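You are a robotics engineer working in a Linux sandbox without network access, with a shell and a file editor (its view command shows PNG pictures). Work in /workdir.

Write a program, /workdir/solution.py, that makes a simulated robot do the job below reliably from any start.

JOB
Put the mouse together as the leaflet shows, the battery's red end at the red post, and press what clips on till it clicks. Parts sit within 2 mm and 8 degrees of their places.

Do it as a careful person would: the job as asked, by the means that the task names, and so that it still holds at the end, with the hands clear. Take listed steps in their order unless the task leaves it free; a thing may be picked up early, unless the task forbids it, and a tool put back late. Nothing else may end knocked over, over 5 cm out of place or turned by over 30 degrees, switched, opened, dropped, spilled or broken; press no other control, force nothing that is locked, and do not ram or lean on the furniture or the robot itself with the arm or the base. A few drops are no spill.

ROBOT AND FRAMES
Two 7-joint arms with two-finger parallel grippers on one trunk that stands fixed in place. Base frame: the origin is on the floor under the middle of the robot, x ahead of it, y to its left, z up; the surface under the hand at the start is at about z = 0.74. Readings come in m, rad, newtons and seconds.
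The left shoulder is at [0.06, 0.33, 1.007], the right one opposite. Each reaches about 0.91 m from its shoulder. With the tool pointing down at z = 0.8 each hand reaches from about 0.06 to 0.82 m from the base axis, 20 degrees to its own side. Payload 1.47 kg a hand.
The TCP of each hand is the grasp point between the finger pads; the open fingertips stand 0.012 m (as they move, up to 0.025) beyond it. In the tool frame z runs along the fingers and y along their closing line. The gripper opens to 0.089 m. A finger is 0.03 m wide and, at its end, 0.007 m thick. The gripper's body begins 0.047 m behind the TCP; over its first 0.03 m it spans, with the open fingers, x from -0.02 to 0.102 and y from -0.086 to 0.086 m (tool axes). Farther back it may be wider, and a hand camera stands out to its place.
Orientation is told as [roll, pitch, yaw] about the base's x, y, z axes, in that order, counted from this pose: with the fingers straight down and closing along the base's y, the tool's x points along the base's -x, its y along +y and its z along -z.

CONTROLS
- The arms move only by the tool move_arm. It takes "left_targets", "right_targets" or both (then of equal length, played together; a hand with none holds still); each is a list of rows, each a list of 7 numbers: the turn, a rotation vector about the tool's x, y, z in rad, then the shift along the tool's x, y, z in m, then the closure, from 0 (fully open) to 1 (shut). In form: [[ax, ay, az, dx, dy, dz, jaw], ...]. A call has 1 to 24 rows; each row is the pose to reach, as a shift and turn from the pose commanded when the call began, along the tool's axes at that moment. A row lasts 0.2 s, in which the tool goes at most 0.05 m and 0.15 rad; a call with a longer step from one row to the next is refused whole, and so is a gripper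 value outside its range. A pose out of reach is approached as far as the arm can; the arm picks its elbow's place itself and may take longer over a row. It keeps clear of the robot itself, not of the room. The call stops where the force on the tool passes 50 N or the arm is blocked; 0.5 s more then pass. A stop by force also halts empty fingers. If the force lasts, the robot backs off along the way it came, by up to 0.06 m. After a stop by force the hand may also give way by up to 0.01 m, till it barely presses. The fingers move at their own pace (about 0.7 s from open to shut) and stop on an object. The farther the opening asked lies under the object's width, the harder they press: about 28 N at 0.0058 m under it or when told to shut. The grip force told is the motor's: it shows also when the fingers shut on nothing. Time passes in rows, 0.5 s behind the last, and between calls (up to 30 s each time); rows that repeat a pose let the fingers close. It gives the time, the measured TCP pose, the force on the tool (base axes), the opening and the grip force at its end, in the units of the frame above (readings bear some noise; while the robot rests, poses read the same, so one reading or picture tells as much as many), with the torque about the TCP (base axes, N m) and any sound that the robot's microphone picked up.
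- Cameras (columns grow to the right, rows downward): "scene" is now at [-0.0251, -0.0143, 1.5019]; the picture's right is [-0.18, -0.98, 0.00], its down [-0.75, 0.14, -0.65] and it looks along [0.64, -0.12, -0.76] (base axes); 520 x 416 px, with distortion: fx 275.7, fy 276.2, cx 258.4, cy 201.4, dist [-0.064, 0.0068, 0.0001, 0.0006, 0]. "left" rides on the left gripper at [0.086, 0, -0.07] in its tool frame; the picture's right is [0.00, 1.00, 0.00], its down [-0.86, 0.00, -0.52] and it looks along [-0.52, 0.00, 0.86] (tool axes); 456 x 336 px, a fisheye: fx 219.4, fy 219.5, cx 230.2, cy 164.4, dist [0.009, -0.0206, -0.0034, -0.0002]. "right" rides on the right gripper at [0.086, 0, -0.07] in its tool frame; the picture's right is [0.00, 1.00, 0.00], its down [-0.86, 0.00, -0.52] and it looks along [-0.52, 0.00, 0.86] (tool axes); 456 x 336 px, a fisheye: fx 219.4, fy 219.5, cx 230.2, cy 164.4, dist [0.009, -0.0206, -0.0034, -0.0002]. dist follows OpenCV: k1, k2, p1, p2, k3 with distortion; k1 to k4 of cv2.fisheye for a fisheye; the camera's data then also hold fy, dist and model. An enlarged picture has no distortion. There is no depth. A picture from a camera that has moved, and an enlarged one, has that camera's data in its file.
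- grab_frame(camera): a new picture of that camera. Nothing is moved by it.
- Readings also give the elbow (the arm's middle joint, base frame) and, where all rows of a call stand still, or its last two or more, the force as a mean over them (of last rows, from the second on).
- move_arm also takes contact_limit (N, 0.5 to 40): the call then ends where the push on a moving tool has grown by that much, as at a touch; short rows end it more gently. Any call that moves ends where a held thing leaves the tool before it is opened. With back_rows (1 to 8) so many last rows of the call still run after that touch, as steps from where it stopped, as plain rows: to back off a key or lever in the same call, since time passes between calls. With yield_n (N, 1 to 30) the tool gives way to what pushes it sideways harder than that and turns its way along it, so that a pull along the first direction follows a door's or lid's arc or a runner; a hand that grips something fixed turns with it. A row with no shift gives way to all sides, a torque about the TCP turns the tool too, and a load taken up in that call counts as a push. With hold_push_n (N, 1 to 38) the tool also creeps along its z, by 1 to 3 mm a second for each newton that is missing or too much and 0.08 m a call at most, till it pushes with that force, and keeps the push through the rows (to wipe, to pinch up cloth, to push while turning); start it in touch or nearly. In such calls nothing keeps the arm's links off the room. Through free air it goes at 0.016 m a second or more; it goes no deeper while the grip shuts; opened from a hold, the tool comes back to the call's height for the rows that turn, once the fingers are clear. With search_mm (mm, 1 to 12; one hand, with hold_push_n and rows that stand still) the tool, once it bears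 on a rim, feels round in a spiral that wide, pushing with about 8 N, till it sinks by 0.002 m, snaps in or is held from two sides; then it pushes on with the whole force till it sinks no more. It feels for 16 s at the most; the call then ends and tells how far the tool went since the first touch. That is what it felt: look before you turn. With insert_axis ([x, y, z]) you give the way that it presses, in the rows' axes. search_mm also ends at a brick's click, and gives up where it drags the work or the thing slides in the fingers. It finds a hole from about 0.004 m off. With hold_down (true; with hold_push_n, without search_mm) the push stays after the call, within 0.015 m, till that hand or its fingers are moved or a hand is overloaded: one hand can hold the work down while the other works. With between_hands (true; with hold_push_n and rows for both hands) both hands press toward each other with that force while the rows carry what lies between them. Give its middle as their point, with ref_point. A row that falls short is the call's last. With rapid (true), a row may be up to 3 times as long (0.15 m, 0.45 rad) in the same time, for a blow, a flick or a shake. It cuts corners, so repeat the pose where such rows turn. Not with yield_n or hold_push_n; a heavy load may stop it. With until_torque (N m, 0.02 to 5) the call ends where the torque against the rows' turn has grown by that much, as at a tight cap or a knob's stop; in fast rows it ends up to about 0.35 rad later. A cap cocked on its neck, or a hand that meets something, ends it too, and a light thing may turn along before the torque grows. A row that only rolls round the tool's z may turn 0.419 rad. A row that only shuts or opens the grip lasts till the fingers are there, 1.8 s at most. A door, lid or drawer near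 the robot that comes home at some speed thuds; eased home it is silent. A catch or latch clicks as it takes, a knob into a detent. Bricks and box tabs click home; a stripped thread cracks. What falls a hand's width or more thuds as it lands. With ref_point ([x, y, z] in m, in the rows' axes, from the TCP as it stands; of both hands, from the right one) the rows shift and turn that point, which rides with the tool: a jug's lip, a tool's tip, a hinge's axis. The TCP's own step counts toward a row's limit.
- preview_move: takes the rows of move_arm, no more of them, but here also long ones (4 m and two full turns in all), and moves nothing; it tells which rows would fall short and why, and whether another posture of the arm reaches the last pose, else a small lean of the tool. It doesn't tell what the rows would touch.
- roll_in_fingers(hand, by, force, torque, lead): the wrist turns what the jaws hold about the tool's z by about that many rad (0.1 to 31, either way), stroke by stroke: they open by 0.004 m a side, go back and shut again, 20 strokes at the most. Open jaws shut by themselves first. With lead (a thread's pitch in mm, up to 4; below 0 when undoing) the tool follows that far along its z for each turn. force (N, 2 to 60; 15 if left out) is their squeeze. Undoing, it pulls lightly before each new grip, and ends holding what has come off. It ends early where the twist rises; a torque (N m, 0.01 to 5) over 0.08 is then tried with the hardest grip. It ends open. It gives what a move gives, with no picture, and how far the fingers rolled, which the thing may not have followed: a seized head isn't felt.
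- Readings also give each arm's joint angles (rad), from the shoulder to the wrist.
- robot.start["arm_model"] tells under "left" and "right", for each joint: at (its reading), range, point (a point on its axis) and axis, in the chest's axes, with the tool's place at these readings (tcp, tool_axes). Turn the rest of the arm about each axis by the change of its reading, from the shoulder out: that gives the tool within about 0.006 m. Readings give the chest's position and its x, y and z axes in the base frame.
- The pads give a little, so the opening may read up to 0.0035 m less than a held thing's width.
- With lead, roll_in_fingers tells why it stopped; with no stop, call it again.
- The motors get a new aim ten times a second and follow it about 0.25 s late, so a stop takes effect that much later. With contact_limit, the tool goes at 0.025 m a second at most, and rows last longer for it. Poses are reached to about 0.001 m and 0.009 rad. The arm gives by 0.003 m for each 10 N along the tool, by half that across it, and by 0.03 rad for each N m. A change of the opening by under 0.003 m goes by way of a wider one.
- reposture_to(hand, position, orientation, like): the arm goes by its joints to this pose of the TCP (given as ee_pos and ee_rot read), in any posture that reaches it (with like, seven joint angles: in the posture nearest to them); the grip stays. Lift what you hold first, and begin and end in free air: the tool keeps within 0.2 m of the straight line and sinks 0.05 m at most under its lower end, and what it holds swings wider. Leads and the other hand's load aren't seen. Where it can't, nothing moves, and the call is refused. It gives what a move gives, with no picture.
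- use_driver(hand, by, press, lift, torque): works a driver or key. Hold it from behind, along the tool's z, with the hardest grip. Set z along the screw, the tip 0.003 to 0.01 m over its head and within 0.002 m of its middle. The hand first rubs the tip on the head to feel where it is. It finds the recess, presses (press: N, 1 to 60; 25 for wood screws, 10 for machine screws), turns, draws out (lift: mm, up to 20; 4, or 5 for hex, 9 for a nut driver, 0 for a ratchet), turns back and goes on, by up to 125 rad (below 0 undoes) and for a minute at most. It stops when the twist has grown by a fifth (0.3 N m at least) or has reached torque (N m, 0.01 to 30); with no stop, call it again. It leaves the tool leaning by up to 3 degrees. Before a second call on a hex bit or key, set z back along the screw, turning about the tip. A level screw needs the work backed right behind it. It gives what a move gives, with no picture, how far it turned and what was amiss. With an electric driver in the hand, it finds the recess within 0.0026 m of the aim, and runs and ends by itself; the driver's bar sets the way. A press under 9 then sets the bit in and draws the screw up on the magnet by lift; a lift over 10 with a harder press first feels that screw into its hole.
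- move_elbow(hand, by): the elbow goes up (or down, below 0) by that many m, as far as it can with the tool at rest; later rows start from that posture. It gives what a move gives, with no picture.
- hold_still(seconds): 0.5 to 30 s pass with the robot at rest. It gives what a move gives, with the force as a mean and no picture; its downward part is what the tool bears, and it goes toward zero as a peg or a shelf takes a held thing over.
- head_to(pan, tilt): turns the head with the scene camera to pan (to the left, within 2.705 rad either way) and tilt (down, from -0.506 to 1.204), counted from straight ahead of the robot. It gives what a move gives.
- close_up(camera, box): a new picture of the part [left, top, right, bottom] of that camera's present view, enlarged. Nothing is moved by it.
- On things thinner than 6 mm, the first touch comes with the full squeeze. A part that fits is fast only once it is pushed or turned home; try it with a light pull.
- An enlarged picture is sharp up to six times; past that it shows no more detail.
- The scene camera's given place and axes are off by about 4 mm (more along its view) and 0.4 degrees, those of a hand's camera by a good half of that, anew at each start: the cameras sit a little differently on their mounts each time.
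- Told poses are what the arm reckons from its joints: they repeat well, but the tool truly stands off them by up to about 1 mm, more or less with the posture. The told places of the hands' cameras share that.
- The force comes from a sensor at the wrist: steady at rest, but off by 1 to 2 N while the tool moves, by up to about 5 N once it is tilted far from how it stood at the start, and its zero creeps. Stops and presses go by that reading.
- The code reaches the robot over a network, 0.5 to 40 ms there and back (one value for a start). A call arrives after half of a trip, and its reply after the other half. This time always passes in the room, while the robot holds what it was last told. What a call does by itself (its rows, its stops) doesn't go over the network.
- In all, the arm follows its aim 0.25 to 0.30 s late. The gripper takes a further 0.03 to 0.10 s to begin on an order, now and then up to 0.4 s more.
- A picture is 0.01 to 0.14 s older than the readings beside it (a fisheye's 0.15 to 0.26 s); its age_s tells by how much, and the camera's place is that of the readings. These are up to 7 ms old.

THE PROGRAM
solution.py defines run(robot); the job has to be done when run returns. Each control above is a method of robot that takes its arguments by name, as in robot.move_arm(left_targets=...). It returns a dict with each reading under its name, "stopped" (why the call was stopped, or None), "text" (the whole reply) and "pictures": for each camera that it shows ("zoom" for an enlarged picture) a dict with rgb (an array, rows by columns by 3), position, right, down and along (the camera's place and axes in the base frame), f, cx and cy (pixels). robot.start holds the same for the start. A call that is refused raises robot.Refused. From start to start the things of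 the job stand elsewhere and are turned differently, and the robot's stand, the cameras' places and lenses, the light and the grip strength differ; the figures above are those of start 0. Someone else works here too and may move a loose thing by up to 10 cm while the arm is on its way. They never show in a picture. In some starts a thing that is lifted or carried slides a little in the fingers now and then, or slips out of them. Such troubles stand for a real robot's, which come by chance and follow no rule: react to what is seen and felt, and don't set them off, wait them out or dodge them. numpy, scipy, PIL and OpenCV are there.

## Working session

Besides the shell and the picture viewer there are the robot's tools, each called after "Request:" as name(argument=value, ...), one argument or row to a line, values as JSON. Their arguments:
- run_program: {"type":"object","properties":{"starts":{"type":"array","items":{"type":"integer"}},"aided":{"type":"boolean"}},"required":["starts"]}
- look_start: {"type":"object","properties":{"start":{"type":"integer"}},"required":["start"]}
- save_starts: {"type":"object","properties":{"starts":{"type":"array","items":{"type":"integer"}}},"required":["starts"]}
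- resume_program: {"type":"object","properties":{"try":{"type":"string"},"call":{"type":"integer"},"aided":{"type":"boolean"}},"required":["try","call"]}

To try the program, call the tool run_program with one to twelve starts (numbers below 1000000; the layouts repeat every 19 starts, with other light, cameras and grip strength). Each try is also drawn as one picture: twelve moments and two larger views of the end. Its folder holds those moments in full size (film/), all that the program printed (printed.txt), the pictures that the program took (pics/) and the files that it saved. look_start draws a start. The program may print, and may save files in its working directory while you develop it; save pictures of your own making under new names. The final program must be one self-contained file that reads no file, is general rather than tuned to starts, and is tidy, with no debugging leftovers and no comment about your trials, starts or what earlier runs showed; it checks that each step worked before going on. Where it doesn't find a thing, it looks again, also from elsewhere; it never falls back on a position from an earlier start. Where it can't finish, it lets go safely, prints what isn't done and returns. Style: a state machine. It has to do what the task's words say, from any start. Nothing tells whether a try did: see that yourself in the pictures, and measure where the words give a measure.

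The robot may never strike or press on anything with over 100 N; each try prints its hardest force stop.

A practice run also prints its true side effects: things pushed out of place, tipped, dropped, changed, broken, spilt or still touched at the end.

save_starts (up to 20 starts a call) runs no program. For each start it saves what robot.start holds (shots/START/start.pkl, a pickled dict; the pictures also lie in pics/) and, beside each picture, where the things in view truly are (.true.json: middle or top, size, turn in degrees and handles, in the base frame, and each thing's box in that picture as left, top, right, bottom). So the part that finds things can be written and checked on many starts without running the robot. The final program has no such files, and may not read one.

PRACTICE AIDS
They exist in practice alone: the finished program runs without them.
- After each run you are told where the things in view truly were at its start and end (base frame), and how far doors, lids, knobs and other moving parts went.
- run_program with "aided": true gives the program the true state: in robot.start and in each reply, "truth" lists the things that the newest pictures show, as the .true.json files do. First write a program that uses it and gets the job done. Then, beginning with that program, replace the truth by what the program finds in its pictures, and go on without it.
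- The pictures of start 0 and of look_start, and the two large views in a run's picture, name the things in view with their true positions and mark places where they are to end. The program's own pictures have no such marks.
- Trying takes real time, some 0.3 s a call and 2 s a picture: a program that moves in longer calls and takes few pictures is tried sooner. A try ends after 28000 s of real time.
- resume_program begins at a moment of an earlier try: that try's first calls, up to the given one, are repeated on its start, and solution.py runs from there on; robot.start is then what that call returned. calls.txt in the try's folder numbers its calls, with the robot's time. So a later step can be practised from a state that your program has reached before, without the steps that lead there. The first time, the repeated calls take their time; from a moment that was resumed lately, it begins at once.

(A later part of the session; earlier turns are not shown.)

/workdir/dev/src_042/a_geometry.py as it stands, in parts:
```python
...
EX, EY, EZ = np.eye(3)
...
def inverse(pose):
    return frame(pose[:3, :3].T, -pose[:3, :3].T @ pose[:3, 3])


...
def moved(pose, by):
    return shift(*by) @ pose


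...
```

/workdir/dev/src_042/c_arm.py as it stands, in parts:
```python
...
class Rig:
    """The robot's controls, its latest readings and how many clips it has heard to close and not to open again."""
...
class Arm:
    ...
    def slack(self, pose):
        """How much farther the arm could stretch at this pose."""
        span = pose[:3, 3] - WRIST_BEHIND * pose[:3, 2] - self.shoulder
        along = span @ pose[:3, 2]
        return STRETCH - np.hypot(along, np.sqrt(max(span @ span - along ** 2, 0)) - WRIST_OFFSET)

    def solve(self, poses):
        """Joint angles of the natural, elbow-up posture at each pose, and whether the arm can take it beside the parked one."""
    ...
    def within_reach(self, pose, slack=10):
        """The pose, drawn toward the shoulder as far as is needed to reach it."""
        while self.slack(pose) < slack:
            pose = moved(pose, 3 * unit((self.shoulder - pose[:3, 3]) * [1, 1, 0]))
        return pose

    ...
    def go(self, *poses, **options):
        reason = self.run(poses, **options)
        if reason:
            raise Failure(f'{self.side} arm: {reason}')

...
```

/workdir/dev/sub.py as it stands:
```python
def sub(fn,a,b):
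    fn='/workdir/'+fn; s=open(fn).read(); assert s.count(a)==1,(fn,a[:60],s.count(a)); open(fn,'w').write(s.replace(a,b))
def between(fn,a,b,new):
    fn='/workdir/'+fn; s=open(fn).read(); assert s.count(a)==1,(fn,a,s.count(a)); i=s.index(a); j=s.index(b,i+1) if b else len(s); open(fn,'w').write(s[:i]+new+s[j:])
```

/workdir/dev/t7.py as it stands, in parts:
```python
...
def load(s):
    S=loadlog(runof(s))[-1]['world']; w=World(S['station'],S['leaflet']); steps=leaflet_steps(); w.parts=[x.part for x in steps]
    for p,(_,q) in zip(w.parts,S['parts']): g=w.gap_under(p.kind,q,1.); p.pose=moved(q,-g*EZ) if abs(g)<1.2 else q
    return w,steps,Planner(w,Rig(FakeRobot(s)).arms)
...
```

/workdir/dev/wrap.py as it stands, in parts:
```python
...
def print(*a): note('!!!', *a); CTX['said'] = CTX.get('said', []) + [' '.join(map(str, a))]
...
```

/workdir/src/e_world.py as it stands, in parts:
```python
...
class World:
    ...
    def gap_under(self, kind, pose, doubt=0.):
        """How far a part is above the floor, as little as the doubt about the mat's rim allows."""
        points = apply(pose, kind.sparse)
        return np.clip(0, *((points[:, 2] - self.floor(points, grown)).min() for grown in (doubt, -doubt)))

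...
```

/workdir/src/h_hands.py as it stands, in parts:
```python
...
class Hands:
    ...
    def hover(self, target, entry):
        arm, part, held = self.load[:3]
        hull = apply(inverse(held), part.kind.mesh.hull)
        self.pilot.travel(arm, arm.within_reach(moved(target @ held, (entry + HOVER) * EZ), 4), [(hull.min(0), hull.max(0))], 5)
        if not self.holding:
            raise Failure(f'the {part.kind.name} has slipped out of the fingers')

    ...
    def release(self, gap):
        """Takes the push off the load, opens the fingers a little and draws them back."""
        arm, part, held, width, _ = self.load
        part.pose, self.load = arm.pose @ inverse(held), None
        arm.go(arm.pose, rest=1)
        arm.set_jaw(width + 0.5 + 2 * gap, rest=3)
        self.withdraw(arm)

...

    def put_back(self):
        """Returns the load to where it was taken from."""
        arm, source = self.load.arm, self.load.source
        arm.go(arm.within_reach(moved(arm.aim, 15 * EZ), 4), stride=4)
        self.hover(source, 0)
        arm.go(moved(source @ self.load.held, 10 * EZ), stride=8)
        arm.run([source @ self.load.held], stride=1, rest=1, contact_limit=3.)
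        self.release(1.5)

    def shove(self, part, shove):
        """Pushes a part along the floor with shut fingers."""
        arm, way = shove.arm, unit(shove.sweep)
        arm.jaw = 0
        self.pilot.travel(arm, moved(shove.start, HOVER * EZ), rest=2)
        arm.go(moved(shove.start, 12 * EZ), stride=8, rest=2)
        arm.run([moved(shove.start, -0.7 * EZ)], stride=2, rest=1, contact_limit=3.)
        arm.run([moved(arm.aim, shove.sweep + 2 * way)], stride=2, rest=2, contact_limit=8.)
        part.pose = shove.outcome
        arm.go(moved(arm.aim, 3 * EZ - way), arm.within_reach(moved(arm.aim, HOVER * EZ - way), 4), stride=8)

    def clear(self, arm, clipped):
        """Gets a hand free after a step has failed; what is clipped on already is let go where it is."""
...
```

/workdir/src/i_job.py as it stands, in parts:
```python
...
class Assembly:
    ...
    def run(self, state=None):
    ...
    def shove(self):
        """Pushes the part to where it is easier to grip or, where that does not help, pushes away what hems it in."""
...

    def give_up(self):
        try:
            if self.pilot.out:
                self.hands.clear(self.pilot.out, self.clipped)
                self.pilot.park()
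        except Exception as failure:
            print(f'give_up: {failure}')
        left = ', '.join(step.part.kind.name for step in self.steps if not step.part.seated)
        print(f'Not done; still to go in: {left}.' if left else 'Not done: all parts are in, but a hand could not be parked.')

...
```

```bash
cd /workdir && cat src/f_looking.py; cat dev/sub.py; cat dev/go.sh dev/build.sh; grep -n "fell short" -B3 -A3 runs/046_start117/notes.txt | head -60
```

```text
# ---------------------------------------------------------------- getting about and looking

CRUISE = 110.  # height of the TCP over the mat between two places
# Ways round: how high they go, how far back toward the shoulder and whether the tool is turned upright.
DETOURS = (), (CRUISE - 30,), (CRUISE,), (CRUISE, 0, True), (CRUISE, 70), (CRUISE + 50,), (CRUISE + 50, 140), (CRUISE + 50, 140, True)
SHARPEST = 1316.  # focal length beyond which an enlarged picture of a hand camera shows no more


class Pilot:
    """Moves the hands through free air, one at a time."""

    def __init__(self, rig):
        self.rig, self.world, self.out = rig, None, None

    def parking(self, arm):
        return arm.posed(np.multiply(PARKING, (1, arm.sign, 1)), np.zeros(3), -0.6 * arm.sign)

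    def start(self):
        """Opens the hands and takes the arms aside, into their natural postures."""
        for arm in self.rig.arms:
            arm.jaw = FULL_OPENING
            arm.glide(arm.way(arm.aim, self.parking(arm), arm.spin))
            self.straighten(arm)

    def straighten(self, arm):
        natural = arm.solve(arm.aim)[0][0]
        if np.abs(natural - arm.reading('joint angles')).max() > 0.25:
            self.rig.call('reposture_to', hand=arm.side, position=arm.reading('ee_pos').tolist(),
                          orientation=arm.reading('ee_rot').tolist(), like=natural.tolist())
            arm.aim = arm.pose

    def park(self):
        if self.out:
            self.travel(self.out, self.parking(self.out))
            self.straighten(self.out)
            self.out = None

    def route(self, arm, start, goal, opening, load=()):
        """Poses from one place in free air to another that keep the hand and its load clear of everything, or None."""
        points = self.world.obstacles(self.world.station[:3, 3], far=900)

        def room(pose):
            return self.world.room(pose, np.array([*arm.boxes(pose, opening), *load]), points)

        def lifted(pose, height, back=0., upright=False):
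            (lean, spin), place = arm.attitude(pose), pose[:3, 3]
            place = place + max(self.world.station[2, 3] + height - place[2], 0) * EZ + back * unit((arm.shoulder - place) * [1, 1, 0])
            return arm.within_reach(arm.posed(place, lean * (not upright), spin))

        def wanted(pose):
            return min(20, *(min(free, 0.6 * free) - 1 + 0.1 * max(np.linalg.norm(pose[:3, 3] - place) - 20, 0) for place, free in ends))

        ends, best = [(pose[:3, 3], room(pose)) for pose in (start, goal)], (0.4, None)
        for detour in DETOURS:
            stops = [start, *([lifted(start, detour[0]), lifted(start, *detour), lifted(goal, *detour), lifted(goal, detour[0])]
                              if detour else []), goal]
            poses = [pose for a, b in zip(stops, stops[1:]) if np.abs(a - b).max() > 1e-6 for pose in arm.way(a, b)]
            poses = [arm.within_reach(pose, 4) for pose in poses[:-1]] + [goal]
            if all(room(pose) > wanted(pose) for pose in [*poses, *(blend(a, b, 0.5) for a, b in zip([start, *poses], poses))]):
                best = max(best, (arm.solve(poses)[1].mean(), poses), key=lambda entry: entry[0])
                if best[0] > 0.85:
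                    break
        return best[1]

    def nearest_arm(self, point):
        return min(self.rig.arms, key=lambda arm: np.linalg.norm(point - arm.shoulder) - 40 * (arm is self.out))

    def travel(self, arm, goal, load=(), rest=0):
        if self.out is not arm:
            self.park()
        self.out = arm
        if not load and arm.jaw < arm.opening - 3:
            arm.go(arm.aim)
        poses = self.route(arm, arm.aim, goal, max(arm.jaw, arm.opening), load)
        if poses is None:
            raise Failure(f'no clear way for the {arm.side} hand')
        arm.glide(poses, rest)


class Eyes:
    """Takes the pictures."""

    def __init__(self, rig, pilot):
        self.rig, self.pilot, self.mats = rig, pilot, collections.defaultdict(list)
        self.scene_fix, self.calibrated = np.eye(4), []

    def enlarged(self, camera, box):
        return self.rig.call('close_up', camera=camera, box=[float(edge) for edge in box])['pictures']['zoom']

    def balanced(self, camera, rgb):
        """The picture as it would be in a standard light, going by the mat's colour in it or in the earlier ones."""
        mat, seen = mat_pixels(rgb), self.mats[camera]
        if mat.mean() > 0.08:
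            seen.append(np.median(rgb[mat], axis=0))
        usual = np.median(seen or [MAT_COLOUR], axis=0)
        plausible = mat.mean() > 0.08 and np.abs(np.log(seen[-1] / usual)).max() < 0.3
        return (rgb * MAT_COLOUR / (seen[-1] if plausible else usual)).astype('f4')

    def scene_view(self, boxes):
        """One view made of enlarged pictures of the head's camera."""
        pictures = [self.enlarged('scene', box) for box in boxes]
        focal = min(picture['f'] for picture in pictures)
        spans = [((np.array([[0, 0], p['rgb'].shape[1::-1]]) - [p['cx'], p['cy']]) * focal / p['f']) for p in pictures]
        low, high = np.min(spans, (0, 1)), np.max(spans, (0, 1))
        rgb = np.zeros((*(high - low).astype(int)[::-1], 3), 'u1')
        for picture, span in zip(pictures, spans):
            mapping = np.c_[np.eye(2) * focal / picture['f'], span[0] - low]
            cv2.warpAffine(picture['rgb'], mapping, rgb.shape[1::-1], rgb, cv2.INTER_CUBIC, cv2.BORDER_TRANSPARENT)
        return View(self.balanced('scene', rgb), focal, -low, self.scene_fix @ camera_pose(pictures[0]))

    def head_to(self, pan, tilt):
        self.rig.call('head_to', pan=float(pan), tilt=float(tilt))
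        self.rig.call('hold_still', seconds=1.)

    def hand_view(self, arm, point, half):
        """An enlarged picture from a hand at rest, of so many millimetres to each side of a point."""
        camera, lens = arm.pose @ arm.mount, arm.lens
        seen = apply(inverse(camera), point)
        angle = np.arctan2(np.linalg.norm(seen[:2]), seen[2])
        bent = angle * (1 + sum(k * angle ** (2 * n + 2) for n, k in enumerate(lens['dist'])))
        size = np.array(lens['rgb'].shape[1::-1])
        reach = np.clip(lens['f'] * np.arctan2(half, np.linalg.norm(seen)), size[0] / 2 * lens['f'] / SHARPEST, 150)
        pixel = np.clip([lens['cx'], lens['cy']] + lens['f'] * bent * unit(seen[:2]), reach, size - reach)
        picture = self.enlarged(arm.side, [*(pixel - reach), *(pixel + reach)])
        return View(self.balanced(arm.side, picture['rgb']), picture['f'], (picture['cx'], picture['cy']), camera,
                    [(FINGER, pose) for pose in finger_poses(arm.pose, arm.opening)])

    def viewpoints(self, arm, target, points, but, distance):
        """Poses from which a hand sees a target, each with the share of the points that are in plain view."""
        world, poses = self.pilot.world, []
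        outward = np.cross(unit((target - arm.shoulder) * [1, 1, 0]), EZ)
        for heading, lean, aside in itertools.product(np.arange(12) * 30 * DEG, (0, 17, 34), (0, -20)):
            axes = tool_axes(arm.bearing(target) + heading + 15 * DEG, outward * lean * DEG)
            ray = axes @ rot(EY * -aside * DEG) @ MOUNT[:3, 2]
            if -ray[2] > np.cos(55 * DEG):
                poses.append(frame(axes, target - distance * ray - axes @ MOUNT[:3, 3]))
        obstacles, screens, found = world.obstacles(target), world.screens(but), []
        for pose, reached in zip(poses, arm.solve(poses)[1]):
            if reached and arm.slack(pose) > 8 and world.room(pose, arm.boxes(pose, FULL_OPENING), obstacles) > 15:
                fingers = [(FINGER, finger) for finger in finger_poses(pose, FULL_OPENING)]
                found.append((pose, visible(points, apply(pose, MOUNT[:3, 3]), screens + fingers).mean()))
        return found

    def tour(self, arm, target, points, but, half, distance=175.):
        """Views of a target, one after the other, each from a direction as new as can be had."""
        options, rays = self.viewpoints(arm, target, points, but, distance), []

        def merit(option):
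            pose, share = option
            ray, (lean, spin) = unit(target - apply(pose, MOUNT[:3, 3])), arm.attitude(pose)
            novelty = min([1.] + [np.arccos(min(ray @ other, 1)) for other in rays])
            return 3 * share + 3 * novelty - 2 * abs(ray[2] + 0.8) - np.linalg.norm(lean) - 0.15 * abs(spin - arm.spin)

        while options:
            pose = options.pop(int(np.argmax([merit(option) for option in options])))[0]
            arm.jaw = FULL_OPENING
            self.pilot.travel(arm, pose, rest=5)
            rays.append(unit(target - apply(pose, MOUNT[:3, 3])))
            yield self.hand_view(arm, target, half)

    def calibrate(self, arm):
        """Finds how a hand's camera sits, from views of the base and of its own fingers."""
        world = self.pilot.world
        tour = self.tour(arm, world.base.middle, apply(world.base.pose, BASE.sparse[::9]), world.base, 72)
        views = list(itertools.islice(tour, 4))
        if len(views) < 3:
            raise Failure(f'the {arm.side} hand cannot see the base')
        sights = [(view, BASE.mesh, None) for view in views]
        for opening in (60, 24):
            self.pilot.travel(arm, arm.within_reach(moved(arm.aim, 20 * EZ)))
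            arm.set_jaw(opening, rest=5)
            view = self.hand_view(arm, apply(arm.pose, (0, 0, tip_of(opening) - 10)), opening / 2 + 14)
            sights += [(view, FINGER, finger) for finger in finger_poses(arm.pose, arm.opening)]
        base, change = fit_mount(sights, world.base.pose, world.screens(world.base))
        arm.mount = arm.mount @ change
        if min(judge(BASE, base, [view]).score for view in views) < 0:
            arm.mount = MOUNT
            raise Failure(f'the {arm.side} camera does not show the base as expected')
        if self.calibrated:
            arm.bias = world.base.pose[:3, 3] - base[:3, 3]
            arm.aim = moved(arm.aim, arm.bias)
        else:
            level = frame(rot(turn_between(base[:3, 2], EZ)) @ base[:3, :3], base[:3, 3])
            self.scene_fix = level @ inverse(world.station) @ self.scene_fix
            world.correct(level @ inverse(world.station))
        self.calibrated.append(arm)


class Scout:
    """Finds the station and the parts: roughly with the head's camera, then closely with a hand's."""

    ORDER = CIRCUIT_BOARD, WHEEL, PALM_SHELL, BATTERY, PINK_COVER, GREY_COVER, RECEIVER, LENS, WEIGHT, SWITCH, BUTTON

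    def __init__(self, rig, pilot, eyes):
        self.rig, self.pilot, self.eyes, self.world = rig, pilot, eyes, None
        self.lens, self.glances = rig.readings['pictures']['scene'], []

    def find_station(self):
        """Turns the head to the project board; the world as that shows it, and the view."""
        size = np.array(self.lens['rgb'].shape[1::-1])
        for pan, tilt in itertools.product((0, -0.5, 0.5), (0.87, 0.65)):
            self.eyes.head_to(pan, tilt)
            station = board_in(self.eyes.scene_view([(*0.15 * size, *0.85 * size)]))
            if station is not None:
                self.eyes.head_to(np.arctan2(station[1, 3], station[0, 3]), tilt)
                view = self.overview(station, 80)
                station = board_in(view)
                if station is not None:
                    self.world = self.pilot.world = World(station, leaflet_in(view, station))
                    return view
        raise Failure('the project board is not to be seen')

    def overview(self, station, margin):
        """A sharp view of the mat and of so much of the table round it."""
        camera = self.eyes.scene_fix @ camera_pose(self.rig.call('grab_frame', camera='scene')['pictures']['scene'])
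        corners = list(itertools.product((MAT[0] - margin, MAT[1] + margin), (MAT[2] - margin, MAT[3] + margin), [0]))
        seen = apply(inverse(camera) @ station, corners)
        size, tile = np.array(self.lens['rgb'].shape[1::-1]), self.lens['f'] * np.array([0.33, 0.264])
        pixels = np.clip([self.lens['cx'], self.lens['cy']] + self.lens['f'] * seen[:, :2] / seen[:, 2:], 0, size)
        low, high = pixels.min(0), pixels.max(0)
        lines = [np.linspace(a, b - t, int(np.ceil((b - a - t) / (0.88 * t))) + 1) for a, b, t in zip(low, high, tile)]
        return self.eyes.scene_view([(*corner, *(corner + tile)) for corner in itertools.product(*lines)])

    def survey(self, parts, view):
        """Gives each of the parts its likeliest pose in a view from the head."""
        world = self.world
        view.discount(PROJECT_BOARD.mesh, world.station)
        view.discount(LEAFLET, world.leaflet_pose)
        for part in parts:
            part.pose = None
        for part in sorted(parts, key=lambda part: self.ORDER.index(part.kind)):
            kind, mask = part.kind, world.open_ground(view, part, world.fixtures[1:] if part.absent else ())
            if kind in ON_STANDS and not part.absent:
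                part.pose = world.station @ ON_STANDS[kind]
                continue
            for spot in part.absent:
                cv2.circle(mask, view.pixels(spot).astype(int), int(kind.mesh.radius * view.scale(spot)), 0, -1)
            pixels = hot_spots(kind, view, view.scale(world.station[:3, 3]), mask, 8)
            guesses = world.search(part, [view], pixels, 1.5)
            part.pose = guesses[0].pose if guesses else None

    def look_round(self, part, places, half, seat):
        """Gives a part its likeliest pose in views that the hands take of some places; it may lie on the mouse."""
        world, guesses = self.world, []
        for place in places:
            tour = self.eyes.tour(self.pilot.nearest_arm(place), place, place[None] + 40 * EZ, part, half, 120 + half)
            views = list(itertools.islice(tour, 2))
            for view in views:
                world.hush(view, part)
            if views:
                pixels = hot_spots(part.kind, views[0], views[0].scale(place), world.open_ground(views[0], part, world.fixed), 6)
                guesses = ranked(guesses + world.search(part, views, pixels, 1.5, [seat]))
            if guesses and guesses[0].score > 2:
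                break
        part.pose = guesses[0].pose if guesses and guesses[0].score > 0.5 else None

    def locate(self, part):
        """Looks at a part from near by, and from several sides; whether it was where it was thought to be."""
        world, kind, middle = self.world, part.kind, part.middle
        views, guesses = [], [Guess(part.pose, 0.)]
        tour = self.eyes.tour(self.pilot.nearest_arm(middle), middle, apply(part.pose, kind.sparse[::5]), part, kind.mesh.radius + 22)
        for view in itertools.islice(tour, 4):
            world.hush(view, part)
            views.insert(0, view)
            if len(views) > 1:
                pixels = [view.pixels(middle), *hot_spots(kind, view, view.scale(middle), world.open_ground(view, part, world.fixed), 4)]
                guesses = world.search(part, views, pixels, 1.5, [guess.pose for guess in guesses[:3]])
                if not guesses or guesses[0].score < 0.5 * len(views) - 1.5:
                    break
                rival = max([guess.score for guess in guesses if not kind.alike(guess.pose, guesses[0].pose)], default=-9)
                if guesses[0].score > max(2.2 - 0.4 * len(views), rival + 1.2 - 0.3 * len(views)):
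                    part.pose = world.rested(part, guesses[0].pose, views)
                    return True
        part.absent.append(middle)
        return False

    def glance(self, arm):
        """A view of the whole mouse from where a hand is, its pose set right by the base, and by how much that was turned."""
        base = self.world.base
        view = self.eyes.hand_view(arm, base.middle, 72)
        seen = fit(BARE_BASE, base.pose, [view], (1, 1, 1, 1e-4, 1e-4, 0.02), (10, 10, 7, 5, 3, 3), self.world.screens(base))
        view.pose = base.pose @ inverse(seen) @ view.pose
        return view, rotvec(inverse(base.pose) @ seen)[2]

    def inspect(self, part, seat):
        """Looks at a part that should be in its seat; whether it is seen there or a little above.

        The base has some play between its blocks, so the mouse is turned as these views show it.
        """
        world, kind, middle = self.world, part.kind, apply(seat, part.kind.mesh.centre)
        poses = [part.pose] + [moved(seat, height * EZ) for height in (0, 2.5, 5)]
        arm, views, turns, self.glances, seen = self.pilot.nearest_arm(middle), [], [], [], False
        for view in itertools.islice(self.eyes.tour(arm, middle, apply(seat, kind.sparse[::5]), part, kind.mesh.radius + 14), 4):
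            glance, angle = self.glance(arm)
            view.pose = glance.pose
            for record, entry in ((views, view), (turns, angle), (self.glances, glance)):
                record.append(entry)
            if len(views) > 1:
                best = ranked(world.refined(kind, pose, views, world.screens(part)) for pose in poses)[0]
                if best.score > 2.2 - 0.5 * len(views):
                    part.pose, seen = best.pose, True
                    break
        pivot = world.base.pose[:3, 3]
        for thing in {part, *world.mouse, *self.glances}:
            thing.pose = twisted(thing.pose, np.median(turns or 0) * EZ, pivot)
        return seen

    def astray(self, part):
        """Whether the latest glances show plainly that a part has left its place."""
        if len(self.glances) < 2:
            return False
        seen = self.world.refined(part.kind, part.pose, self.glances, self.world.screens(part))
        distance, angle = part.kind.apart(seen.pose, part.pose)
        return seen.score < -1.2 or seen.score > 1.5 and (distance > 2 or angle > 8 * DEG)


def camera_pose(picture):
    axes = np.array([picture['right'], picture['down'], picture['along']]).T
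    return frame(Rotation.from_matrix(axes).as_matrix(), 1000 * np.array(picture['position']))


def fit_mount(sights, base, screens):
    """The pose of the base and the change of a camera's mount that fit views of the base and of the fingers."""
    spreads = np.r_[20, 20, 20, 0.002, 0.002, 0.02, 4, 4, 4, 0.01, 0.01, 0.01, np.full(3 * len(sights), 0.15)]
    drift, mount = np.zeros(len(spreads)), np.eye(4)
    drift[12:] = np.ravel([slide(view, mesh, base, (), 14) if pose is None else slide(view, mesh, pose, view.screens, 4)
                           for view, mesh, pose in sights])
    for reach in (7, 6, 5, 4, 3, 3):
        found = []
        for k, (view, mesh, finger) in enumerate(sights):
            own = slice(12 + 3 * k, 15 + 3 * k)
            trace = view.trace(mesh, moved(base if finger is None else finger, drift[own]), screens if finger is None else (), reach)
            if trace is None:
                continue
            rows = np.zeros((len(trace.points), len(spreads)))
            rows[:, own] = pull = view.sensitivity(trace)
            if finger is None:
                rows[:, :6] = np.c_[pull, np.cross(trace.points - base[:3, 3], pull)]
            rows[:, 6:12] = -np.c_[pull @ view.pose[:3, :3], np.cross(trace.points - view.eye, pull) @ view.pose[:3, :3]]
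            found.append((rows, trace.offsets, trace.strengths * trace.shares))
        change = robust_step(*map(np.concatenate, zip(*found)), spreads, drift, 0.3 * reach)
        base, drift = moved(twisted(base, change[3:6], base[:3, 3]), change[:3]), drift + change
        step = frame(rot(change[9:12]), change[6:9])
        mount = mount @ step
        for view in {view for view, _, _ in sights}:
            view.pose = view.pose @ step
    return base, mount
def sub(fn,a,b):
    fn='/workdir/'+fn; s=open(fn).read(); assert s.count(a)==1,(fn,a[:60],s.count(a)); open(fn,'w').write(s.replace(a,b))
def between(fn,a,b,new):
    fn='/workdir/'+fn; s=open(fn).read(); assert s.count(a)==1,(fn,a,s.count(a)); i=s.index(a); j=s.index(b,i+1) if b else len(s); open(fn,'w').write(s[:i]+new+s[j:])
#!/bin/bash
# usage: dev/go.sh ["python statements"]  -> solution.py with the dev wrapper
cd /workdir; (cat src/*.py dev/wrap.py; echo "$1") > solution.py; python -m py_compile solution.py && echo built
#!/bin/bash
# usage: dev/build.sh [dev/eN.py]  -> solution.py
cd /workdir; cat src/*.py "$@" > solution.py
52-[ 504]       free  366 miss [ 0.36 -0.01  1.21] F [-0.2 -0.9  2.3] 2.0 floor 0.5
53-[ 521]     sight 0 locate grey cover score 1.8 shift [ 0.36 -0.11  0.22] turn [ 0.44  4.6  -0.15] open 49.1
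54-[ 521] TRIAL 11 2.6 1 ok open 49.1 force 2.5 r>mat[-0.1  1.  -0.2] c21.2 w50.5 lean 29/29 gaps [3.0, 3.0] lift 0
55:[ 535] recover failed right arm: the arm fell short
56-Traceback (most recent call last):
57-  File "solution.py", line 2621, in experiment
58-    m.hands.carry(t.target, t.site); stage = 'ok'; raise Failure('open %.1f force %.1f' % (o, f))
--
79-    ~~~~~~^^^^^^^^^^^^^^^^^^^^^^^^^^^^^^^^^^^^^^^^^^^^^^^^^^^
80-  File "solution.py", line 699, in go
81-    raise Failure(f'{self.side} arm: {reason}')
82:<run_path>.Failure: right arm: the arm fell short
83-
84-During handling of the above exception, another exception occurred:
85-
--
104-    ~~~~~~^^^^^^^^^^^^^^^^^^^^^^^^^^^^^^^^^^^^^^^^^^^^^^^^^^^
105-  File "solution.py", line 699, in go
106-    raise Failure(f'{self.side} arm: {reason}')
107:<run_path>.Failure: right arm: the arm fell short
108-[ 543] end, cpu 58 {'n': 45, 'off': 126, 'y': -454}
```

```bash
cd /workdir && sed -n 44,108p runs/046_start117/notes.txt | cut -c1-200; sed -n 518,545p runs/046_start117/calls.txt | cut -c1-260; ls runs/046_start117; cat dev/x_squeeze.py
```

```text
[ 437]     sight 0 locate pink cover score 4.1 shift [ 0.19  0.3  -0.07] turn [-0.   -0.01 -0.12] open 56.8
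[ 440]       free  324 miss [-0.37  0.29 -0.26] F [-0.5 -0.5  0.5] 4.0 floor 0.7
[ 441]       free  325 miss [-0.37  0.59  1.24] F [-0.8 -0.5  2. ] 2.0 floor -0.3
[ 445]    call 328 stopped: stopped in row 1 (right hand): the held thing left the tool; the commanded pose is now the measured one
[ 445] TRIAL 10 2.6 0 take right arm: stopped in row 1 (right hand): the held thing lef r>rim[-0.1 -0.4 -0.9] c18.6 w50.5 lean 1/54 gaps [3.0, 2.0] lift 0
[ 472]   located grey cover {2: 3.2} [-85.29  72.67 -12.38] e[-81.3  -2.6  52.8] gap 0.00
[ 499]     sight 0 locate grey cover score 3.4 shift [-0.43 -0.01 -0.03] turn [-0.01 -0.03  0.06] open 56.8
[ 502]       free  365 miss [-0.04 -0.21 -0.59] F [-0.3 -1.2  0.8] 4.0 floor 1.2
[ 504]       free  366 miss [ 0.36 -0.01  1.21] F [-0.2 -0.9  2.3] 2.0 floor 0.5
[ 521]     sight 0 locate grey cover score 1.8 shift [ 0.36 -0.11  0.22] turn [ 0.44  4.6  -0.15] open 49.1
[ 521] TRIAL 11 2.6 1 ok open 49.1 force 2.5 r>mat[-0.1  1.  -0.2] c21.2 w50.5 lean 29/29 gaps [3.0, 3.0] lift 0
[ 535] recover failed right arm: the arm fell short
Traceback (most recent call last):
  File "solution.py", line 2621, in experiment
    m.hands.carry(t.target, t.site); stage = 'ok'; raise Failure('open %.1f force %.1f' % (o, f))
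                                                   ^^^^^^^^^^^^^^^^^^^^^^^^^^^^^^^^^^^^^^^^^^^^^^
<run_path>.Failure: open 49.1 force 2.5

During handling of the above exception, another exception occurred:

Traceback (most recent call last):
  File "solution.py", line 2624, in experiment
    try: m.recover()
         ~~~~~~~~~^^
  File "solution.py", line 2512, in g
    try: nxt = f(m)
               ~^^^
  File "solution.py", line 2411, in recover
    self.hands.clear(self.pilot.out, self.clipped)
    ~~~~~~~~~~~~~~~~^^^^^^^^^^^^^^^^^^^^^^^^^^^^^^
  File "solution.py", line 2133, in clear
    return self.release(1.) if clipped else self.put_back()
                                            ~~~~~~~~~~~~~^^
  File "solution.py", line 2114, in put_back
    arm.go(moved(source @ self.load.held, 10 * EZ), stride=8)
    ~~~~~~^^^^^^^^^^^^^^^^^^^^^^^^^^^^^^^^^^^^^^^^^^^^^^^^^^^
  File "solution.py", line 699, in go
    raise Failure(f'{self.side} arm: {reason}')
<run_path>.Failure: right arm: the arm fell short

During handling of the above exception, another exception occurred:

Traceback (most recent call last):
  File "solution.py", line 2598, in run
    CTX['m'] = m; CTX['do'](m) if 'do' in CTX else m.run(state)
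                  ~~~~~~~~~^^^
  File "solution.py", line 2625, in experiment
    except Failure as f: note('recover failed', f); m.recover()
                                                    ~~~~~~~~~^^
  File "solution.py", line 2512, in g
    try: nxt = f(m)
               ~^^^
  File "solution.py", line 2411, in recover
    self.hands.clear(self.pilot.out, self.clipped)
    ~~~~~~~~~~~~~~~~^^^^^^^^^^^^^^^^^^^^^^^^^^^^^^
  File "solution.py", line 2133, in clear
    return self.release(1.) if clipped else self.put_back()
                                            ~~~~~~~~~~~~~^^
  File "solution.py", line 2114, in put_back
    arm.go(moved(source @ self.load.held, 10 * EZ), stride=8)
    ~~~~~~^^^^^^^^^^^^^^^^^^^^^^^^^^^^^^^^^^^^^^^^^^^^^^^^^^^
  File "solution.py", line 699, in go
    raise Failure(f'{self.side} arm: {reason}')
<run_path>.Failure: right arm: the arm fell short
[ 543] end, cpu 58 {'n': 45, 'off': 126, 'y': -454}
calls.txt
film
film.png
log.pkl
notes.txt
pics
printed.txt
snaps.pkl
solution.py
def experiment(m):
    m.get_ready(); m.calibrate(); R = np.random.default_rng(int(1e4 * abs(m.world.station[0, 3])) % 9999); t0 = time.time(); cache = {}; n = 0; order = []
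    CTX['tag'] = 'x'
    while time.time() - t0 < 2100:
        k = 10 + n // 6 % 2; n += 1; m.step = m.steps[k]; part = m.part; stage = None; LOG.clear()
        if not order: order = [(q, g) for q in (1.4, 2.0, 2.6) for g in (0, 1)]; R.shuffle(order)
        try:
            state = m.locate
            while state != m.plan: state = state()
            if k not in cache or max(np.array(part.kind.apart(part.pose, cache[k][0])) / (12, .2)) > 1:
                T = [t for t in m.planner.transfers(part, [m.step.site(m.world)]) if abs(t.width - 50.5) < .1]
                cache[k] = part.pose, [[t for t in T if (-(t.source @ t.held)[2, 2] < .9) == g][:1] for g in (0, 1)]
            q, g = order.pop()
            if not cache[k][1][g]: g = 1 - g
            if not cache[k][1][g]: note('no pinch'); n += 5 - (n - 1) % 6; cache['none'] = cache.get('none', 0) + 1; assert cache['none'] < 12; continue
            t = cache[k][1][g][0]._replace(source=part.pose); part.kind.squeeze = q; stage = 'take'
            m.hands.take(part, t); o, f = t.arm.opening, float(t.arm.reading('finger_force')); stage = 'carry'
            m.hands.carry(t.target, t.site); stage = 'ok'; raise Failure('open %.1f force %.1f' % (o, f))
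        except Failure as f:
            if stage: note('TRIAL', k, q, g, stage, str(f)[:60], say(t, m))
            try: m.recover()
            except Failure as f: note('recover failed', f); m.recover()
CTX['do'] = experiment
```

```bash
cd /workdir && cat dev/wrap.py; cat dev/snap.py
```

```text
# ---- dev only
import pickle, time, traceback
np.set_printoptions(suppress=True, precision=2, linewidth=200)
LOG = []
T0 = time.time()
def pack(v): return dict(jpg=cv2.imencode('.jpg', np.clip(v.rgb * .8, 0, 255).astype('u1'), [1, 96, cv2.IMWRITE_JPEG_SAMPLING_FACTOR, cv2.IMWRITE_JPEG_SAMPLING_FACTOR_444])[1], focal=v.focal, centre=v.centre, pose=v.pose.copy(), fingers=[p for _, p in v.screens])
def wstate(w): return None if w is None else dict(station=w.station, leaflet=w.leaflet, base=w.base.pose, parts=[(p.kind.name, p.pose) for p in w.parts])
import builtins
NOTES = open('notes.txt', 'w')
def note(*a): builtins.print('[%4.0f]' % (time.time() - T0), *a, flush=True, file=NOTES)
def print(*a): note('!!!', *a); CTX['said'] = CTX.get('said', []) + [' '.join(map(str, a))]
CTX = dict(tag='', calls=0)
Assembly.done = property(lambda m: next((i for i, s in enumerate(m.steps) if not s.part.seated), 13))
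def _patch():
    hv, sv, call = Eyes.hand_view, Eyes.scene_view, Rig.call
    def hand_view(self, arm, point, half):
        v = hv(self, arm, point, half)
        LOG.append(dict(tag=CTX['tag'], call=CTX['calls'], side=arm.side, tool=arm.pose, opening=arm.opening, point=point, world=wstate(self.pilot.world), truth=self.rig.readings.get('truth'), **pack(v))); return v
    def scene_view(self, boxes):
        v = sv(self, boxes); LOG.append(dict(tag='scene', call=CTX['calls'], world=wstate(self.pilot.world), truth=self.rig.readings.get('truth'), **pack(v))); return v
    def call2(self, control, **a):
        r = call(self, control, **a); CTX['calls'] += 1
        if r.get('heard') or 'heard' in r['text']: note('   call', CTX['calls'], 'heard', repr(r.get('heard')))
        if r['stopped'] and 'changed by as much' not in r['stopped']: note('   call', CTX['calls'], 'stopped:', r['stopped'])
        return r
    Eyes.hand_view, Eyes.scene_view, Rig.call = hand_view, scene_view, call2
_patch()
def save_log(): pickle.dump(LOG, open('log.pkl', 'wb'))
def local(w, pose):
    q = inverse(w.station) @ pose
    return '%s e%s' % (q[:3, 3], np.round(Rotation.from_matrix(q[:3, :3]).as_euler('xyz') / DEG, 1))
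KIND = {k.name: k for k in list(globals().values()) if isinstance(k, Kind)}
SNAPS = {}
def snapshot(m, state):
    if m.world is None or m.hands.load: return
    SNAPS[CTX['calls']] = dict(state=state, world=wstate(m.world), done=m.done, arms=[(a.mount, a.bias, a.aim, a.jaw) for a in m.rig.arms],
        out=m.pilot.out and m.pilot.out.side, gains={k: list(v) for k, v in m.eyes.mats.items()}, clicks=m.rig.clicks, fix=m.eyes.scene_fix, cal=[a.side for a in m.eyes.calibrated])
def resumed(robot, run, call):
    s = int(run.split('start')[1]); now = dict(robot.start); first = pickle.load(open(f'/workdir/shots/{s % 19}/start.pkl', 'rb'))
    D = pickle.load(open(f'/workdir/runs/{run}/snaps.pkl', 'rb')); S = D[call]; CTX['calls'] = call; SNAPS.update({k: v for k, v in D.items() if k == 'start' or k < call})
    class R:
        start = {**D['start'], **{k: v for k, v in now.items() if k not in ('pictures', 'chest position', 'chest axes', 'arm_model')}}
        def __getattr__(self, n): return getattr(robot, n)
    m = Assembly(R()); w = World(S['world']['station'], S['world']['leaflet']); w.parts = [x.part for x in m.steps]
    w.base.pose = S['world']['base']
    for i, (p, (_, q)) in enumerate(zip(w.parts, S['world']['parts'])): p.pose = q; p.seated = i < S['done']
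    for a, v in zip(m.rig.arms, S['arms']): a.mount, a.bias, a.aim, a.jaw = v
    m.world = m.scout.world = m.pilot.world = w; m.planner = Planner(w, m.rig.arms); side = {a.side: a for a in m.rig.arms}
    m.pilot.out = side.get(S['out']); m.eyes.scene_fix, m.eyes.calibrated = S['fix'], [side[x] for x in S['cal']]
    m.eyes.mats.update({k: v if isinstance(v, list) else [MAT_COLOUR / v] for k, v in S['gains'].items()}); m.rig.clicks = S.get('clicks', len(m.clips_done))
    m.step = m.steps[m.done] if m.done < 13 else None
    return m, getattr(m, S['state'])
def say(t, m):
    a, b = t.source @ t.held, t.target @ t.held
    return '%s>%s c%.1f w%.1f lean %.0f/%.0f gaps %s lift %.0f' % (t.arm.side[0], 'SEAT' if t.site is m.site else ('rim' if t.site.support else 'mat') + str(np.round(-t.target[2, :3], 1)), t.cost, t.width, np.arccos(min(1, -a[2, 2])) / DEG, np.arccos(min(1, -b[2, 2])) / DEG, t.gaps, t.target[2, 3] - t.site.rest[2, 3])
def nearest(arm):
    m = CTX['m']; w = m.world; load = m.hands.load; out = []; boxes = np.concatenate([finger_boxes(arm.opening, arm.opening), hand_boxes(arm.opening)]); S = inverse(w.station)
    best = (99, '', None, 0)
    for t in w.things():
        if np.linalg.norm(t.middle - arm.pose[:3, 3]) > 150 or (m.step and t is m.part and not load): continue
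        P = apply(t.pose, t.kind.cloud); q = apply(inverse(arm.pose), P)
        for i, (lo, hi) in enumerate(boxes):
            e = np.maximum(lo - q, q - hi); d = np.linalg.norm(np.maximum(e, 0), axis=1) + np.minimum(e.max(1), 0)
            if d.min() < best[0]: best = (d.min(), t.kind.name, apply(S, P[d.argmin()]), i)
    c = apply(arm.pose, finger_corners(arm.opening)); out.append('floor %.1f' % (c[:, 2] - w.floor(c)).min())
    if best[0] < 3: out.append('finger %.1f %s %s box%d' % (best[0], best[1], np.round(best[2], 1), best[3]))
    return ' '.join(out)
def _patch2():
    def state(name):
        f = getattr(Assembly, name)
        @functools.wraps(f)
        def g(m):
            CTX['tag'] = '%d %s' % (m.done, name); n = len(LOG); c = CTX['calls']
            if name in ('next_step', 'locate', 'find', 'recover', 'check'): snapshot(m, name)
            if name == 'next_step': note('=== step', m.done, m.steps[m.done].part.kind.name if m.done < 13 else '', 'call', c, 'MB', __import__('resource').getrusage(0).ru_maxrss // 1024); save_log()
            if name == 'next_step' and m.done >= CTX.get('stop', 99): return None
            if name == 'next_step' and CTX.get('all'): return locate_all(m)
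            try: nxt = f(m)
            except Failure: raise
            except Exception: note('!!! BUG', traceback.format_exc()); raise
            if name == 'plan' and nxt == m.take: note('  plan', say(m.transfer, m))
            if name == 'calibrate':
                for a in m.rig.arms: d = inverse(MOUNT) @ a.mount; note('cal', a.side, d[:3, 3], rotvec(d) / DEG, a.bias, m.world.station[:3, 3], rotvec(m.world.station) / DEG)
            return nxt
        setattr(Assembly, name, g)
    for name in ('get_ready', 'calibrate', 'next_step', 'find', 'locate', 'plan', 'shove', 'take', 'carry', 'place', 'check', 'review', 'press', 'clip_again', 'recover', 'give_up', 'finish'):
        if hasattr(Assembly, name): state(name)
    sight, run, locate, inspect, refined = Hands.sight, Arm.run, Scout.locate, Scout.inspect, World.refined
    def refined2(*a):
        g = refined(*a); CTX['best'][len(a[2])] = max(CTX['best'].get(len(a[2]), -9), round(float(g.score), 1)); return g
    def looked(f):
        def g(self, p, *a):
            n = len(LOG); CTX['best'] = {}; ok = f(self, p, *a); w = self.world
            if f is locate: note('  located' if ok else '  NOT located', p.kind.name, CTX['best'], local(w, p.pose), 'gap %.2f' % w.gap_under(p.kind, p.pose))
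            else: a = [CTX['m'].step.place(w)]; q = p.kind.nearest(p.pose, a[0]); R = w.station[:3, :3]; note('  inspected' if ok else '  NOT inspected', CTX['best'], (p.middle - apply(a[0], p.kind.mesh.centre)) @ R, rotvec(q @ inverse(a[0])) @ R / DEG)
            for l in LOG[n:]: l['fit'] = (p.kind.name, p.pose)
            return ok
        return g
    CTX['best'] = {}; World.refined, Scout.locate, Scout.inspect = staticmethod(refined2), looked(locate), looked(inspect)
    def sight2(self, arm, thing, pose, *a, **k):
        g = sight(self, arm, thing, pose, *a, **k); c = thing.kind.mesh.centre; w = self.pilot.world
        R = arm.pose[:3, :3] if self.load and thing is self.load.part else w.station[:3, :3]
        note('    sight', CTX['tag'], thing.kind.name, 'score %.1f' % g.score, 'shift', (apply(g.pose, c) - apply(pose, c)) @ R, 'turn', rotvec(g.pose @ inverse(pose)) @ R / DEG, 'open %.1f' % arm.opening)
        LOG[-1]['fit'] = (thing.kind.name, g.pose); LOG[-1]['prior'] = pose; return g
    def run2(self, poses, *a, **k):
        r = run(self, poses, *a, **k)
        if 'contact_limit' in k:
            R = CTX['m'].world.station[:3, :3]; note('      touch' if r else '      free ', CTX['calls'], 'miss', (self.pose[:3, 3] - poses[-1][:3, 3]) @ R, 'F', self.force @ R, k['contact_limit'], nearest(self))
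        return r
    shove = Hands.shove
    def shove2(self, part, sh):
        R = CTX['m'].world.station[:3, :3]; note('  shove', sh.arm.side, sh.sweep @ R, 'z', sh.start[:3, 2] @ R, 'y', sh.start[:3, 1] @ R); return shove(self, part, sh)
    Hands.sight, Arm.run, Hands.shove = sight2, run2, shove2
    astray, glance, travel = Scout.astray, Scout.glance, Pilot.travel
    def astray2(self, part):
        g = refined(part.kind, part.pose, self.glances, self.world.screens(part)); d, a = part.kind.apart(g.pose, part.pose)
        note('      review', part.kind.name, '%.1f %.1f %.0f' % (g.score, d, a / DEG)); return astray(self, part)
    def glance2(self, arm):
        v, yaw = glance(self, arm); b = self.world.base; c = arm.pose @ arm.mount
        note('      glance', (apply(v.pose @ inverse(c), b.middle) - b.middle) @ self.world.station[:3, :3], '%.1f' % judge(BASE, b.pose, [v], self.world.screens(b)).score, 'yaw %.1f of %.1f' % (yaw / DEG, rotvec(inverse(self.world.station) @ b.pose)[2] / DEG))
        LOG[-1]['pose'] = v.pose; LOG[-2]['pose'] = v.pose; return v, yaw
    raise_elbow = Arm.raise_elbow
    def raise_elbow2(self):
        e = 1000 * self.reading('elbow'); off = np.linalg.norm(e - self.forward(self.solve(self.aim)[0])[2][0, 3]); c = CTX['calls']; raise_elbow(self)
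        S = CTX.setdefault('elbow', dict(n=0, off=0, y=0)); S['n'] += CTX['calls'] - c; S['off'] = max(S['off'], round(off)); S['y'] = min(S['y'], round(e[1]))
    Arm.raise_elbow = raise_elbow2
    Scout.astray, Scout.glance = astray2, glance2
_patch2()
def _patch3():
    glide = Arm.glide
    def glide2(self, poses, rest=0):
        m = CTX.get('m'); D = CTX.setdefault('drops', collections.Counter())
        if 'rng' not in CTX: CTX['rng'] = np.random.default_rng([CTX.get('seed', 0), *np.abs(1e4 * self.reading('ee_pos')).astype(int)])
        R = CTX['rng']
        if m and m.hands.load and 'carry' in CTX['tag'] and len(poses) > 1 and D[m.done] < CTX.get('most', 2) and m.done in CTX.get('parts', range(13)) and R.random() < CTX.get('drop', 0):
            D[m.done] += 1; k = int(len(poses) * R.uniform(*CTX.get('span', (0, 1))))
            if k: glide(self, poses[:k])
            jaw, self.jaw = self.jaw, min(self.opening + 6, 88); self.run(poses[k:k + 2], rest=2); self.jaw = jaw; self.run([self.aim], rest=2)
            note('  DROP at', local(m.world, self.pose @ inverse(m.hands.load.held))); truth(m, m.part.kind.name.split()[-1])
            raise Failure('injected drop')
        return glide(self, poses, rest)
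    Arm.glide = glide2
_patch3()
def truth(m, *names):
    T = m.rig.call('grab_frame', camera='scene').get('truth') or []
    note('   truth', *['%s %s y%s t%s' % (t['name'].split()[-1][:4], t['centre'], t['yaw'], t['tilt']) for t in T if any(n in t['name'] for n in names)])
def save_log():
    pickle.dump(LOG, open('log.pkl', 'wb')); pickle.dump(SNAPS, open('snaps.pkl', 'wb'))
def locate_all(m):
    for i, p in sorted(enumerate(m.world.parts), key=lambda e: e[1].middle[1] if e[1].pose is not None else 0):
        if p.kind in ON_STANDS: continue
        CTX['tag'] = '%d all' % i; was = p.pose
        try:
            if p.pose is None: note('UNSEEN', p.kind.name); continue
            if m.scout.locate(p):
                d, a = p.kind.apart(p.pose, was)
                if d > 4 or a > 0.4: note('     survey was off by %.1f mm %.0f deg' % (d, a / DEG))
        except Failure as f: note('FAIL', p.kind.name, f)
    m.pilot.park(); snapshot(m, 'next_step'); note('snapshot', CTX['calls'])
def run(robot):
    try:
        if RESUME: m, state = resumed(robot, *RESUME)
        else: m, state = Assembly(robot), None; SNAPS['start'] = dict(robot.start)
        CTX['m'] = m; CTX['do'](m) if 'do' in CTX else m.run(state)
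        LOG.append(dict(tag='end', world=wstate(m.world)))
    except Exception: traceback.print_exc(file=NOTES); builtins.print(traceback.format_exc()[-400:])
    builtins.print(len(CTX.get('said', [])), CTX.get('said', [''])[-1])
    save_log(); note('end, cpu %.0f' % time.process_time(), CTX.get('elbow'))
RESUME = None
# offline Assembly from a snapshot: m = at(run, call)  (nearest snapshot at or before call)
exec(open('/workdir/dev/lib.py').read())
def at(run, call):
    D = pickle.load(open(f'/workdir/runs/{run}/snaps.pkl', 'rb')); call = max(k for k in D if k != 'start' and k <= call); S = D[call]
    class R: start = D['start']
    m = Assembly(R()); w = World(S['world']['station'], S['world']['leaflet']); w.parts = [x.part for x in m.steps]
    w.base.pose = S['world']['base']
    for i, (p, (_, q)) in enumerate(zip(w.parts, S['world']['parts'])): p.pose = q; p.seated = i < S['done']
    for a, v in zip(m.rig.arms, S['arms']): a.mount, a.bias, a.aim, a.jaw = v
    m.world = m.scout.world = m.pilot.world = w; m.planner = Planner(w, m.rig.arms); m.done = S['done']; side = {a.side: a for a in m.rig.arms}
    m.pilot.out = side.get(S['out']); m.part = m.step.part; m.S = S; m.call = call
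    return m
def calls(run): return [(k, v['state'], v['done']) for k, v in pickle.load(open(f'/workdir/runs/{run}/snaps.pkl', 'rb')).items() if k != 'start']
def loc(w, pose):
    q = inverse(w.station) @ pose; return '%s z%s x%s' % (q[:3, 3].round(0), q[:3, 2].round(2), q[:3, 0].round(2))
def why(m, arm, start, goal, opening, load=()):
    w = m.world; points = w.obstacles(w.station[:3, 3], far=900)
    room = lambda pose: w.room(pose, np.array([*arm.boxes(pose, opening), *load]), points)
    def lifted(pose, height, back):
        rise = max(w.station[2, 3] + height - pose[2, 3], 0)
        return arm.within_reach(moved(pose, rise * EZ + back * unit((arm.shoulder - pose[:3, 3]) * [1, 1, 0])))
    ends = [(pose[:3, 3], room(pose)) for pose in (start, goal)]; print('start', loc(w, start), '%.1f' % ends[0][1], 'goal', loc(w, goal), '%.1f' % ends[1][1], 'ik', arm.solve([start, goal])[1], arm.solve([goal])[0])
    for height, back in ((None, 0), (CRUISE, 0), (CRUISE + 50, 140)):
        stops = [start, goal] if height is None else [start, lifted(start, height, 0), lifted(start, height, back), lifted(goal, height, back), lifted(goal, height, 0), goal]
        poses = [pose for a, b in zip(stops, stops[1:]) if np.abs(a - b).max() > 1e-6 for pose in arm.way(a, b)]
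        poses = [arm.within_reach(pose, 4) for pose in poses[:-1]] + [goal]
        short = [room(pose) - min(20, *(0.6 * free - 1 + 0.1 * np.linalg.norm(pose[:3, 3] - place) for place, free in ends)) for pose in poses]
        print(' ', height, back, 'worst %.1f at %d/%d' % (min(short), np.argmin(short), len(poses)), 'ik %.2f' % arm.solve(poses)[1].mean())
```

```bash
cd /workdir && tail -22 runs/046_start117/calls.txt | cut -c1-300; python - <<'E'
import pickle, numpy as np
exec(open('/workdir/dev/lib.py').read())
L=pickle.load(open('runs/046_start117/log.pkl','rb'))
D=pickle.load(open('runs/046_start117/snaps.pkl','rb'))
class R: start=D['start']
rig=Rig(R()); arm=rig.arms[1]
for l in L[-4:]:
    if 'tool' in l:
        print(l['call'], l['tool'][:3,3].round(1), l['tool'][:3,2].round(2), arm.slack(l['tool']), arm.solve([l['tool']]))
E
```

```text
369 580.0 s move_arm
370 582.0 s move_arm
371 583.8 s move_arm
372 584.9 s move_elbow
373 586.6 s move_arm
374 588.4 s move_arm
375 589.5 s move_elbow
376 591.1 s move_arm
377 591.1 s close_up
378 592.7 s hold_still
379 594.0 s move_arm
380 596.1 s move_arm
381 597.9 s move_arm
382 599.7 s move_arm
383 601.8 s move_arm
384 603.4 s move_arm
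385 604.6 s move_arm
386 606.2 s hold_still
387 607.7 s move_arm
388 608.5 s move_arm
389 610.1 s move_arm
390 611.2 s move_arm
343 [728.1 105.8 864.2] [-0. -0. -1.] -81.78328924236405 (array([[0.58, 0.4 , 0.  , 1.6 , 0.  , 1.2 , 1.18]]), array([False]))
352 [748.2  89.2 836.6] [ 0.27 -0.1  -0.96] -42.06909533907117 (array([[ 0.62,  0.4 ,  0.  ,  1.6 ,  0.  ,  1.2 , -1.39]]), array([False]))
363 [758.3  56.4 823.4] [ 0.27  0.4  -0.88] 23.257266409918884 (array([[ 0.39,  1.1 ,  0.13,  0.94,  0.21,  0.68, -0.64]]), array([ True]))
377 [551.    7.4 811.4] [-0.43  0.21 -0.88] 55.74492209247853 (array([[ 0.39,  0.86,  0.1 ,  1.24,  0.32,  1.38, -2.34]]), array([ True]))
```

```bash
cd /workdir && grep -n "def gap_under" -A8 src/e_world.py && python - <<'E'
exec(open('/workdir/dev/sub.py').read())
between('src/h_hands.py','    def put_back(self):','    def shove(self, part, shove):','''    def put_back(self):
        """Returns the load to where it was taken from, or as near to that as the arm reaches."""
        arm, _, held, _, source = self.load
        goal = arm.within_reach(source @ held, 5)
        arm.go(arm.within_reach(moved(arm.aim, 15 * EZ), 4), stride=4)
        self.hover(goal @ inverse(held), 0)
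        arm.run([moved(goal, 10 * EZ)], stride=8)
        self.set_down()

    def set_down(self):
        """Lowers the load straight down till it touches, and lets it go."""
        if self.holding:
            arm, part, held = self.load[:3]
            gap = self.pilot.world.gap_under(part.kind, arm.aim @ inverse(held))
            arm.run([moved(arm.aim, -gap * EZ)], stride=1, rest=1, contact_limit=3.)
            self.release(1.5)

''')
between('src/i_job.py','    def give_up(self):',"        left = ', '.join",'''    def give_up(self):
        """Lets go of what is held, at worst under the hand, takes the hand away and says what is left to do."""
        arm = self.pilot.out
        for action in (lambda: self.hands.clear(arm, self.clipped), self.hands.set_down, self.pilot.park) if arm else ():
            try:
                action()
            except Exception as failure:
                print(f'give_up: {failure}')
''')
import pickle
D=pickle.load(open('runs/046_start117/snaps.pkl','rb'))
print([(k,v['state']) for k,v in D.items() if k!='start'][-6:])
E
sed -n '/def give_up/,$p' src/i_job.py
```

```text
108:    def gap_under(self, kind, pose, doubt=0.):
109-        """How far a part is above the floor, as little as the doubt about the mat's rim allows."""
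110-        points = apply(pose, kind.sparse)
111-        return np.clip(0, *((points[:, 2] - self.floor(points, grown)).min() for grown in (doubt, -doubt)))
112-
113-    def relief(self, points, things):
114-        """The height of the floor under the points, or of those of some things that they are over."""
115-        def cells(points):
116-            return tuple(np.moveaxis(np.clip((points - centre)[..., :2] / 2 + 45, 0, 89).astype(int), -1, 0))
[(131, 'locate'), (174, 'locate'), (216, 'locate'), (261, 'locate'), (305, 'locate'), (331, 'locate')]
    def give_up(self):
        """Lets go of what is held, at worst under the hand, takes the hand away and says what is left to do."""
        arm = self.pilot.out
        for action in (lambda: self.hands.clear(arm, self.clipped), self.hands.set_down, self.pilot.park) if arm else ():
            try:
                action()
            except Exception as failure:
                print(f'give_up: {failure}')
        left = ', '.join(step.part.kind.name for step in self.steps if not step.part.seated)
        print(f'Not done; still to go in: {left}.' if left else 'Not done: all parts are in, but a hand could not be parked.')

    def finish(self):
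        self.pilot.park()
        print(f'Not done: all parts are in, but {self.unheard} did not click.' if self.unheard else 'The mouse is put together.')
```

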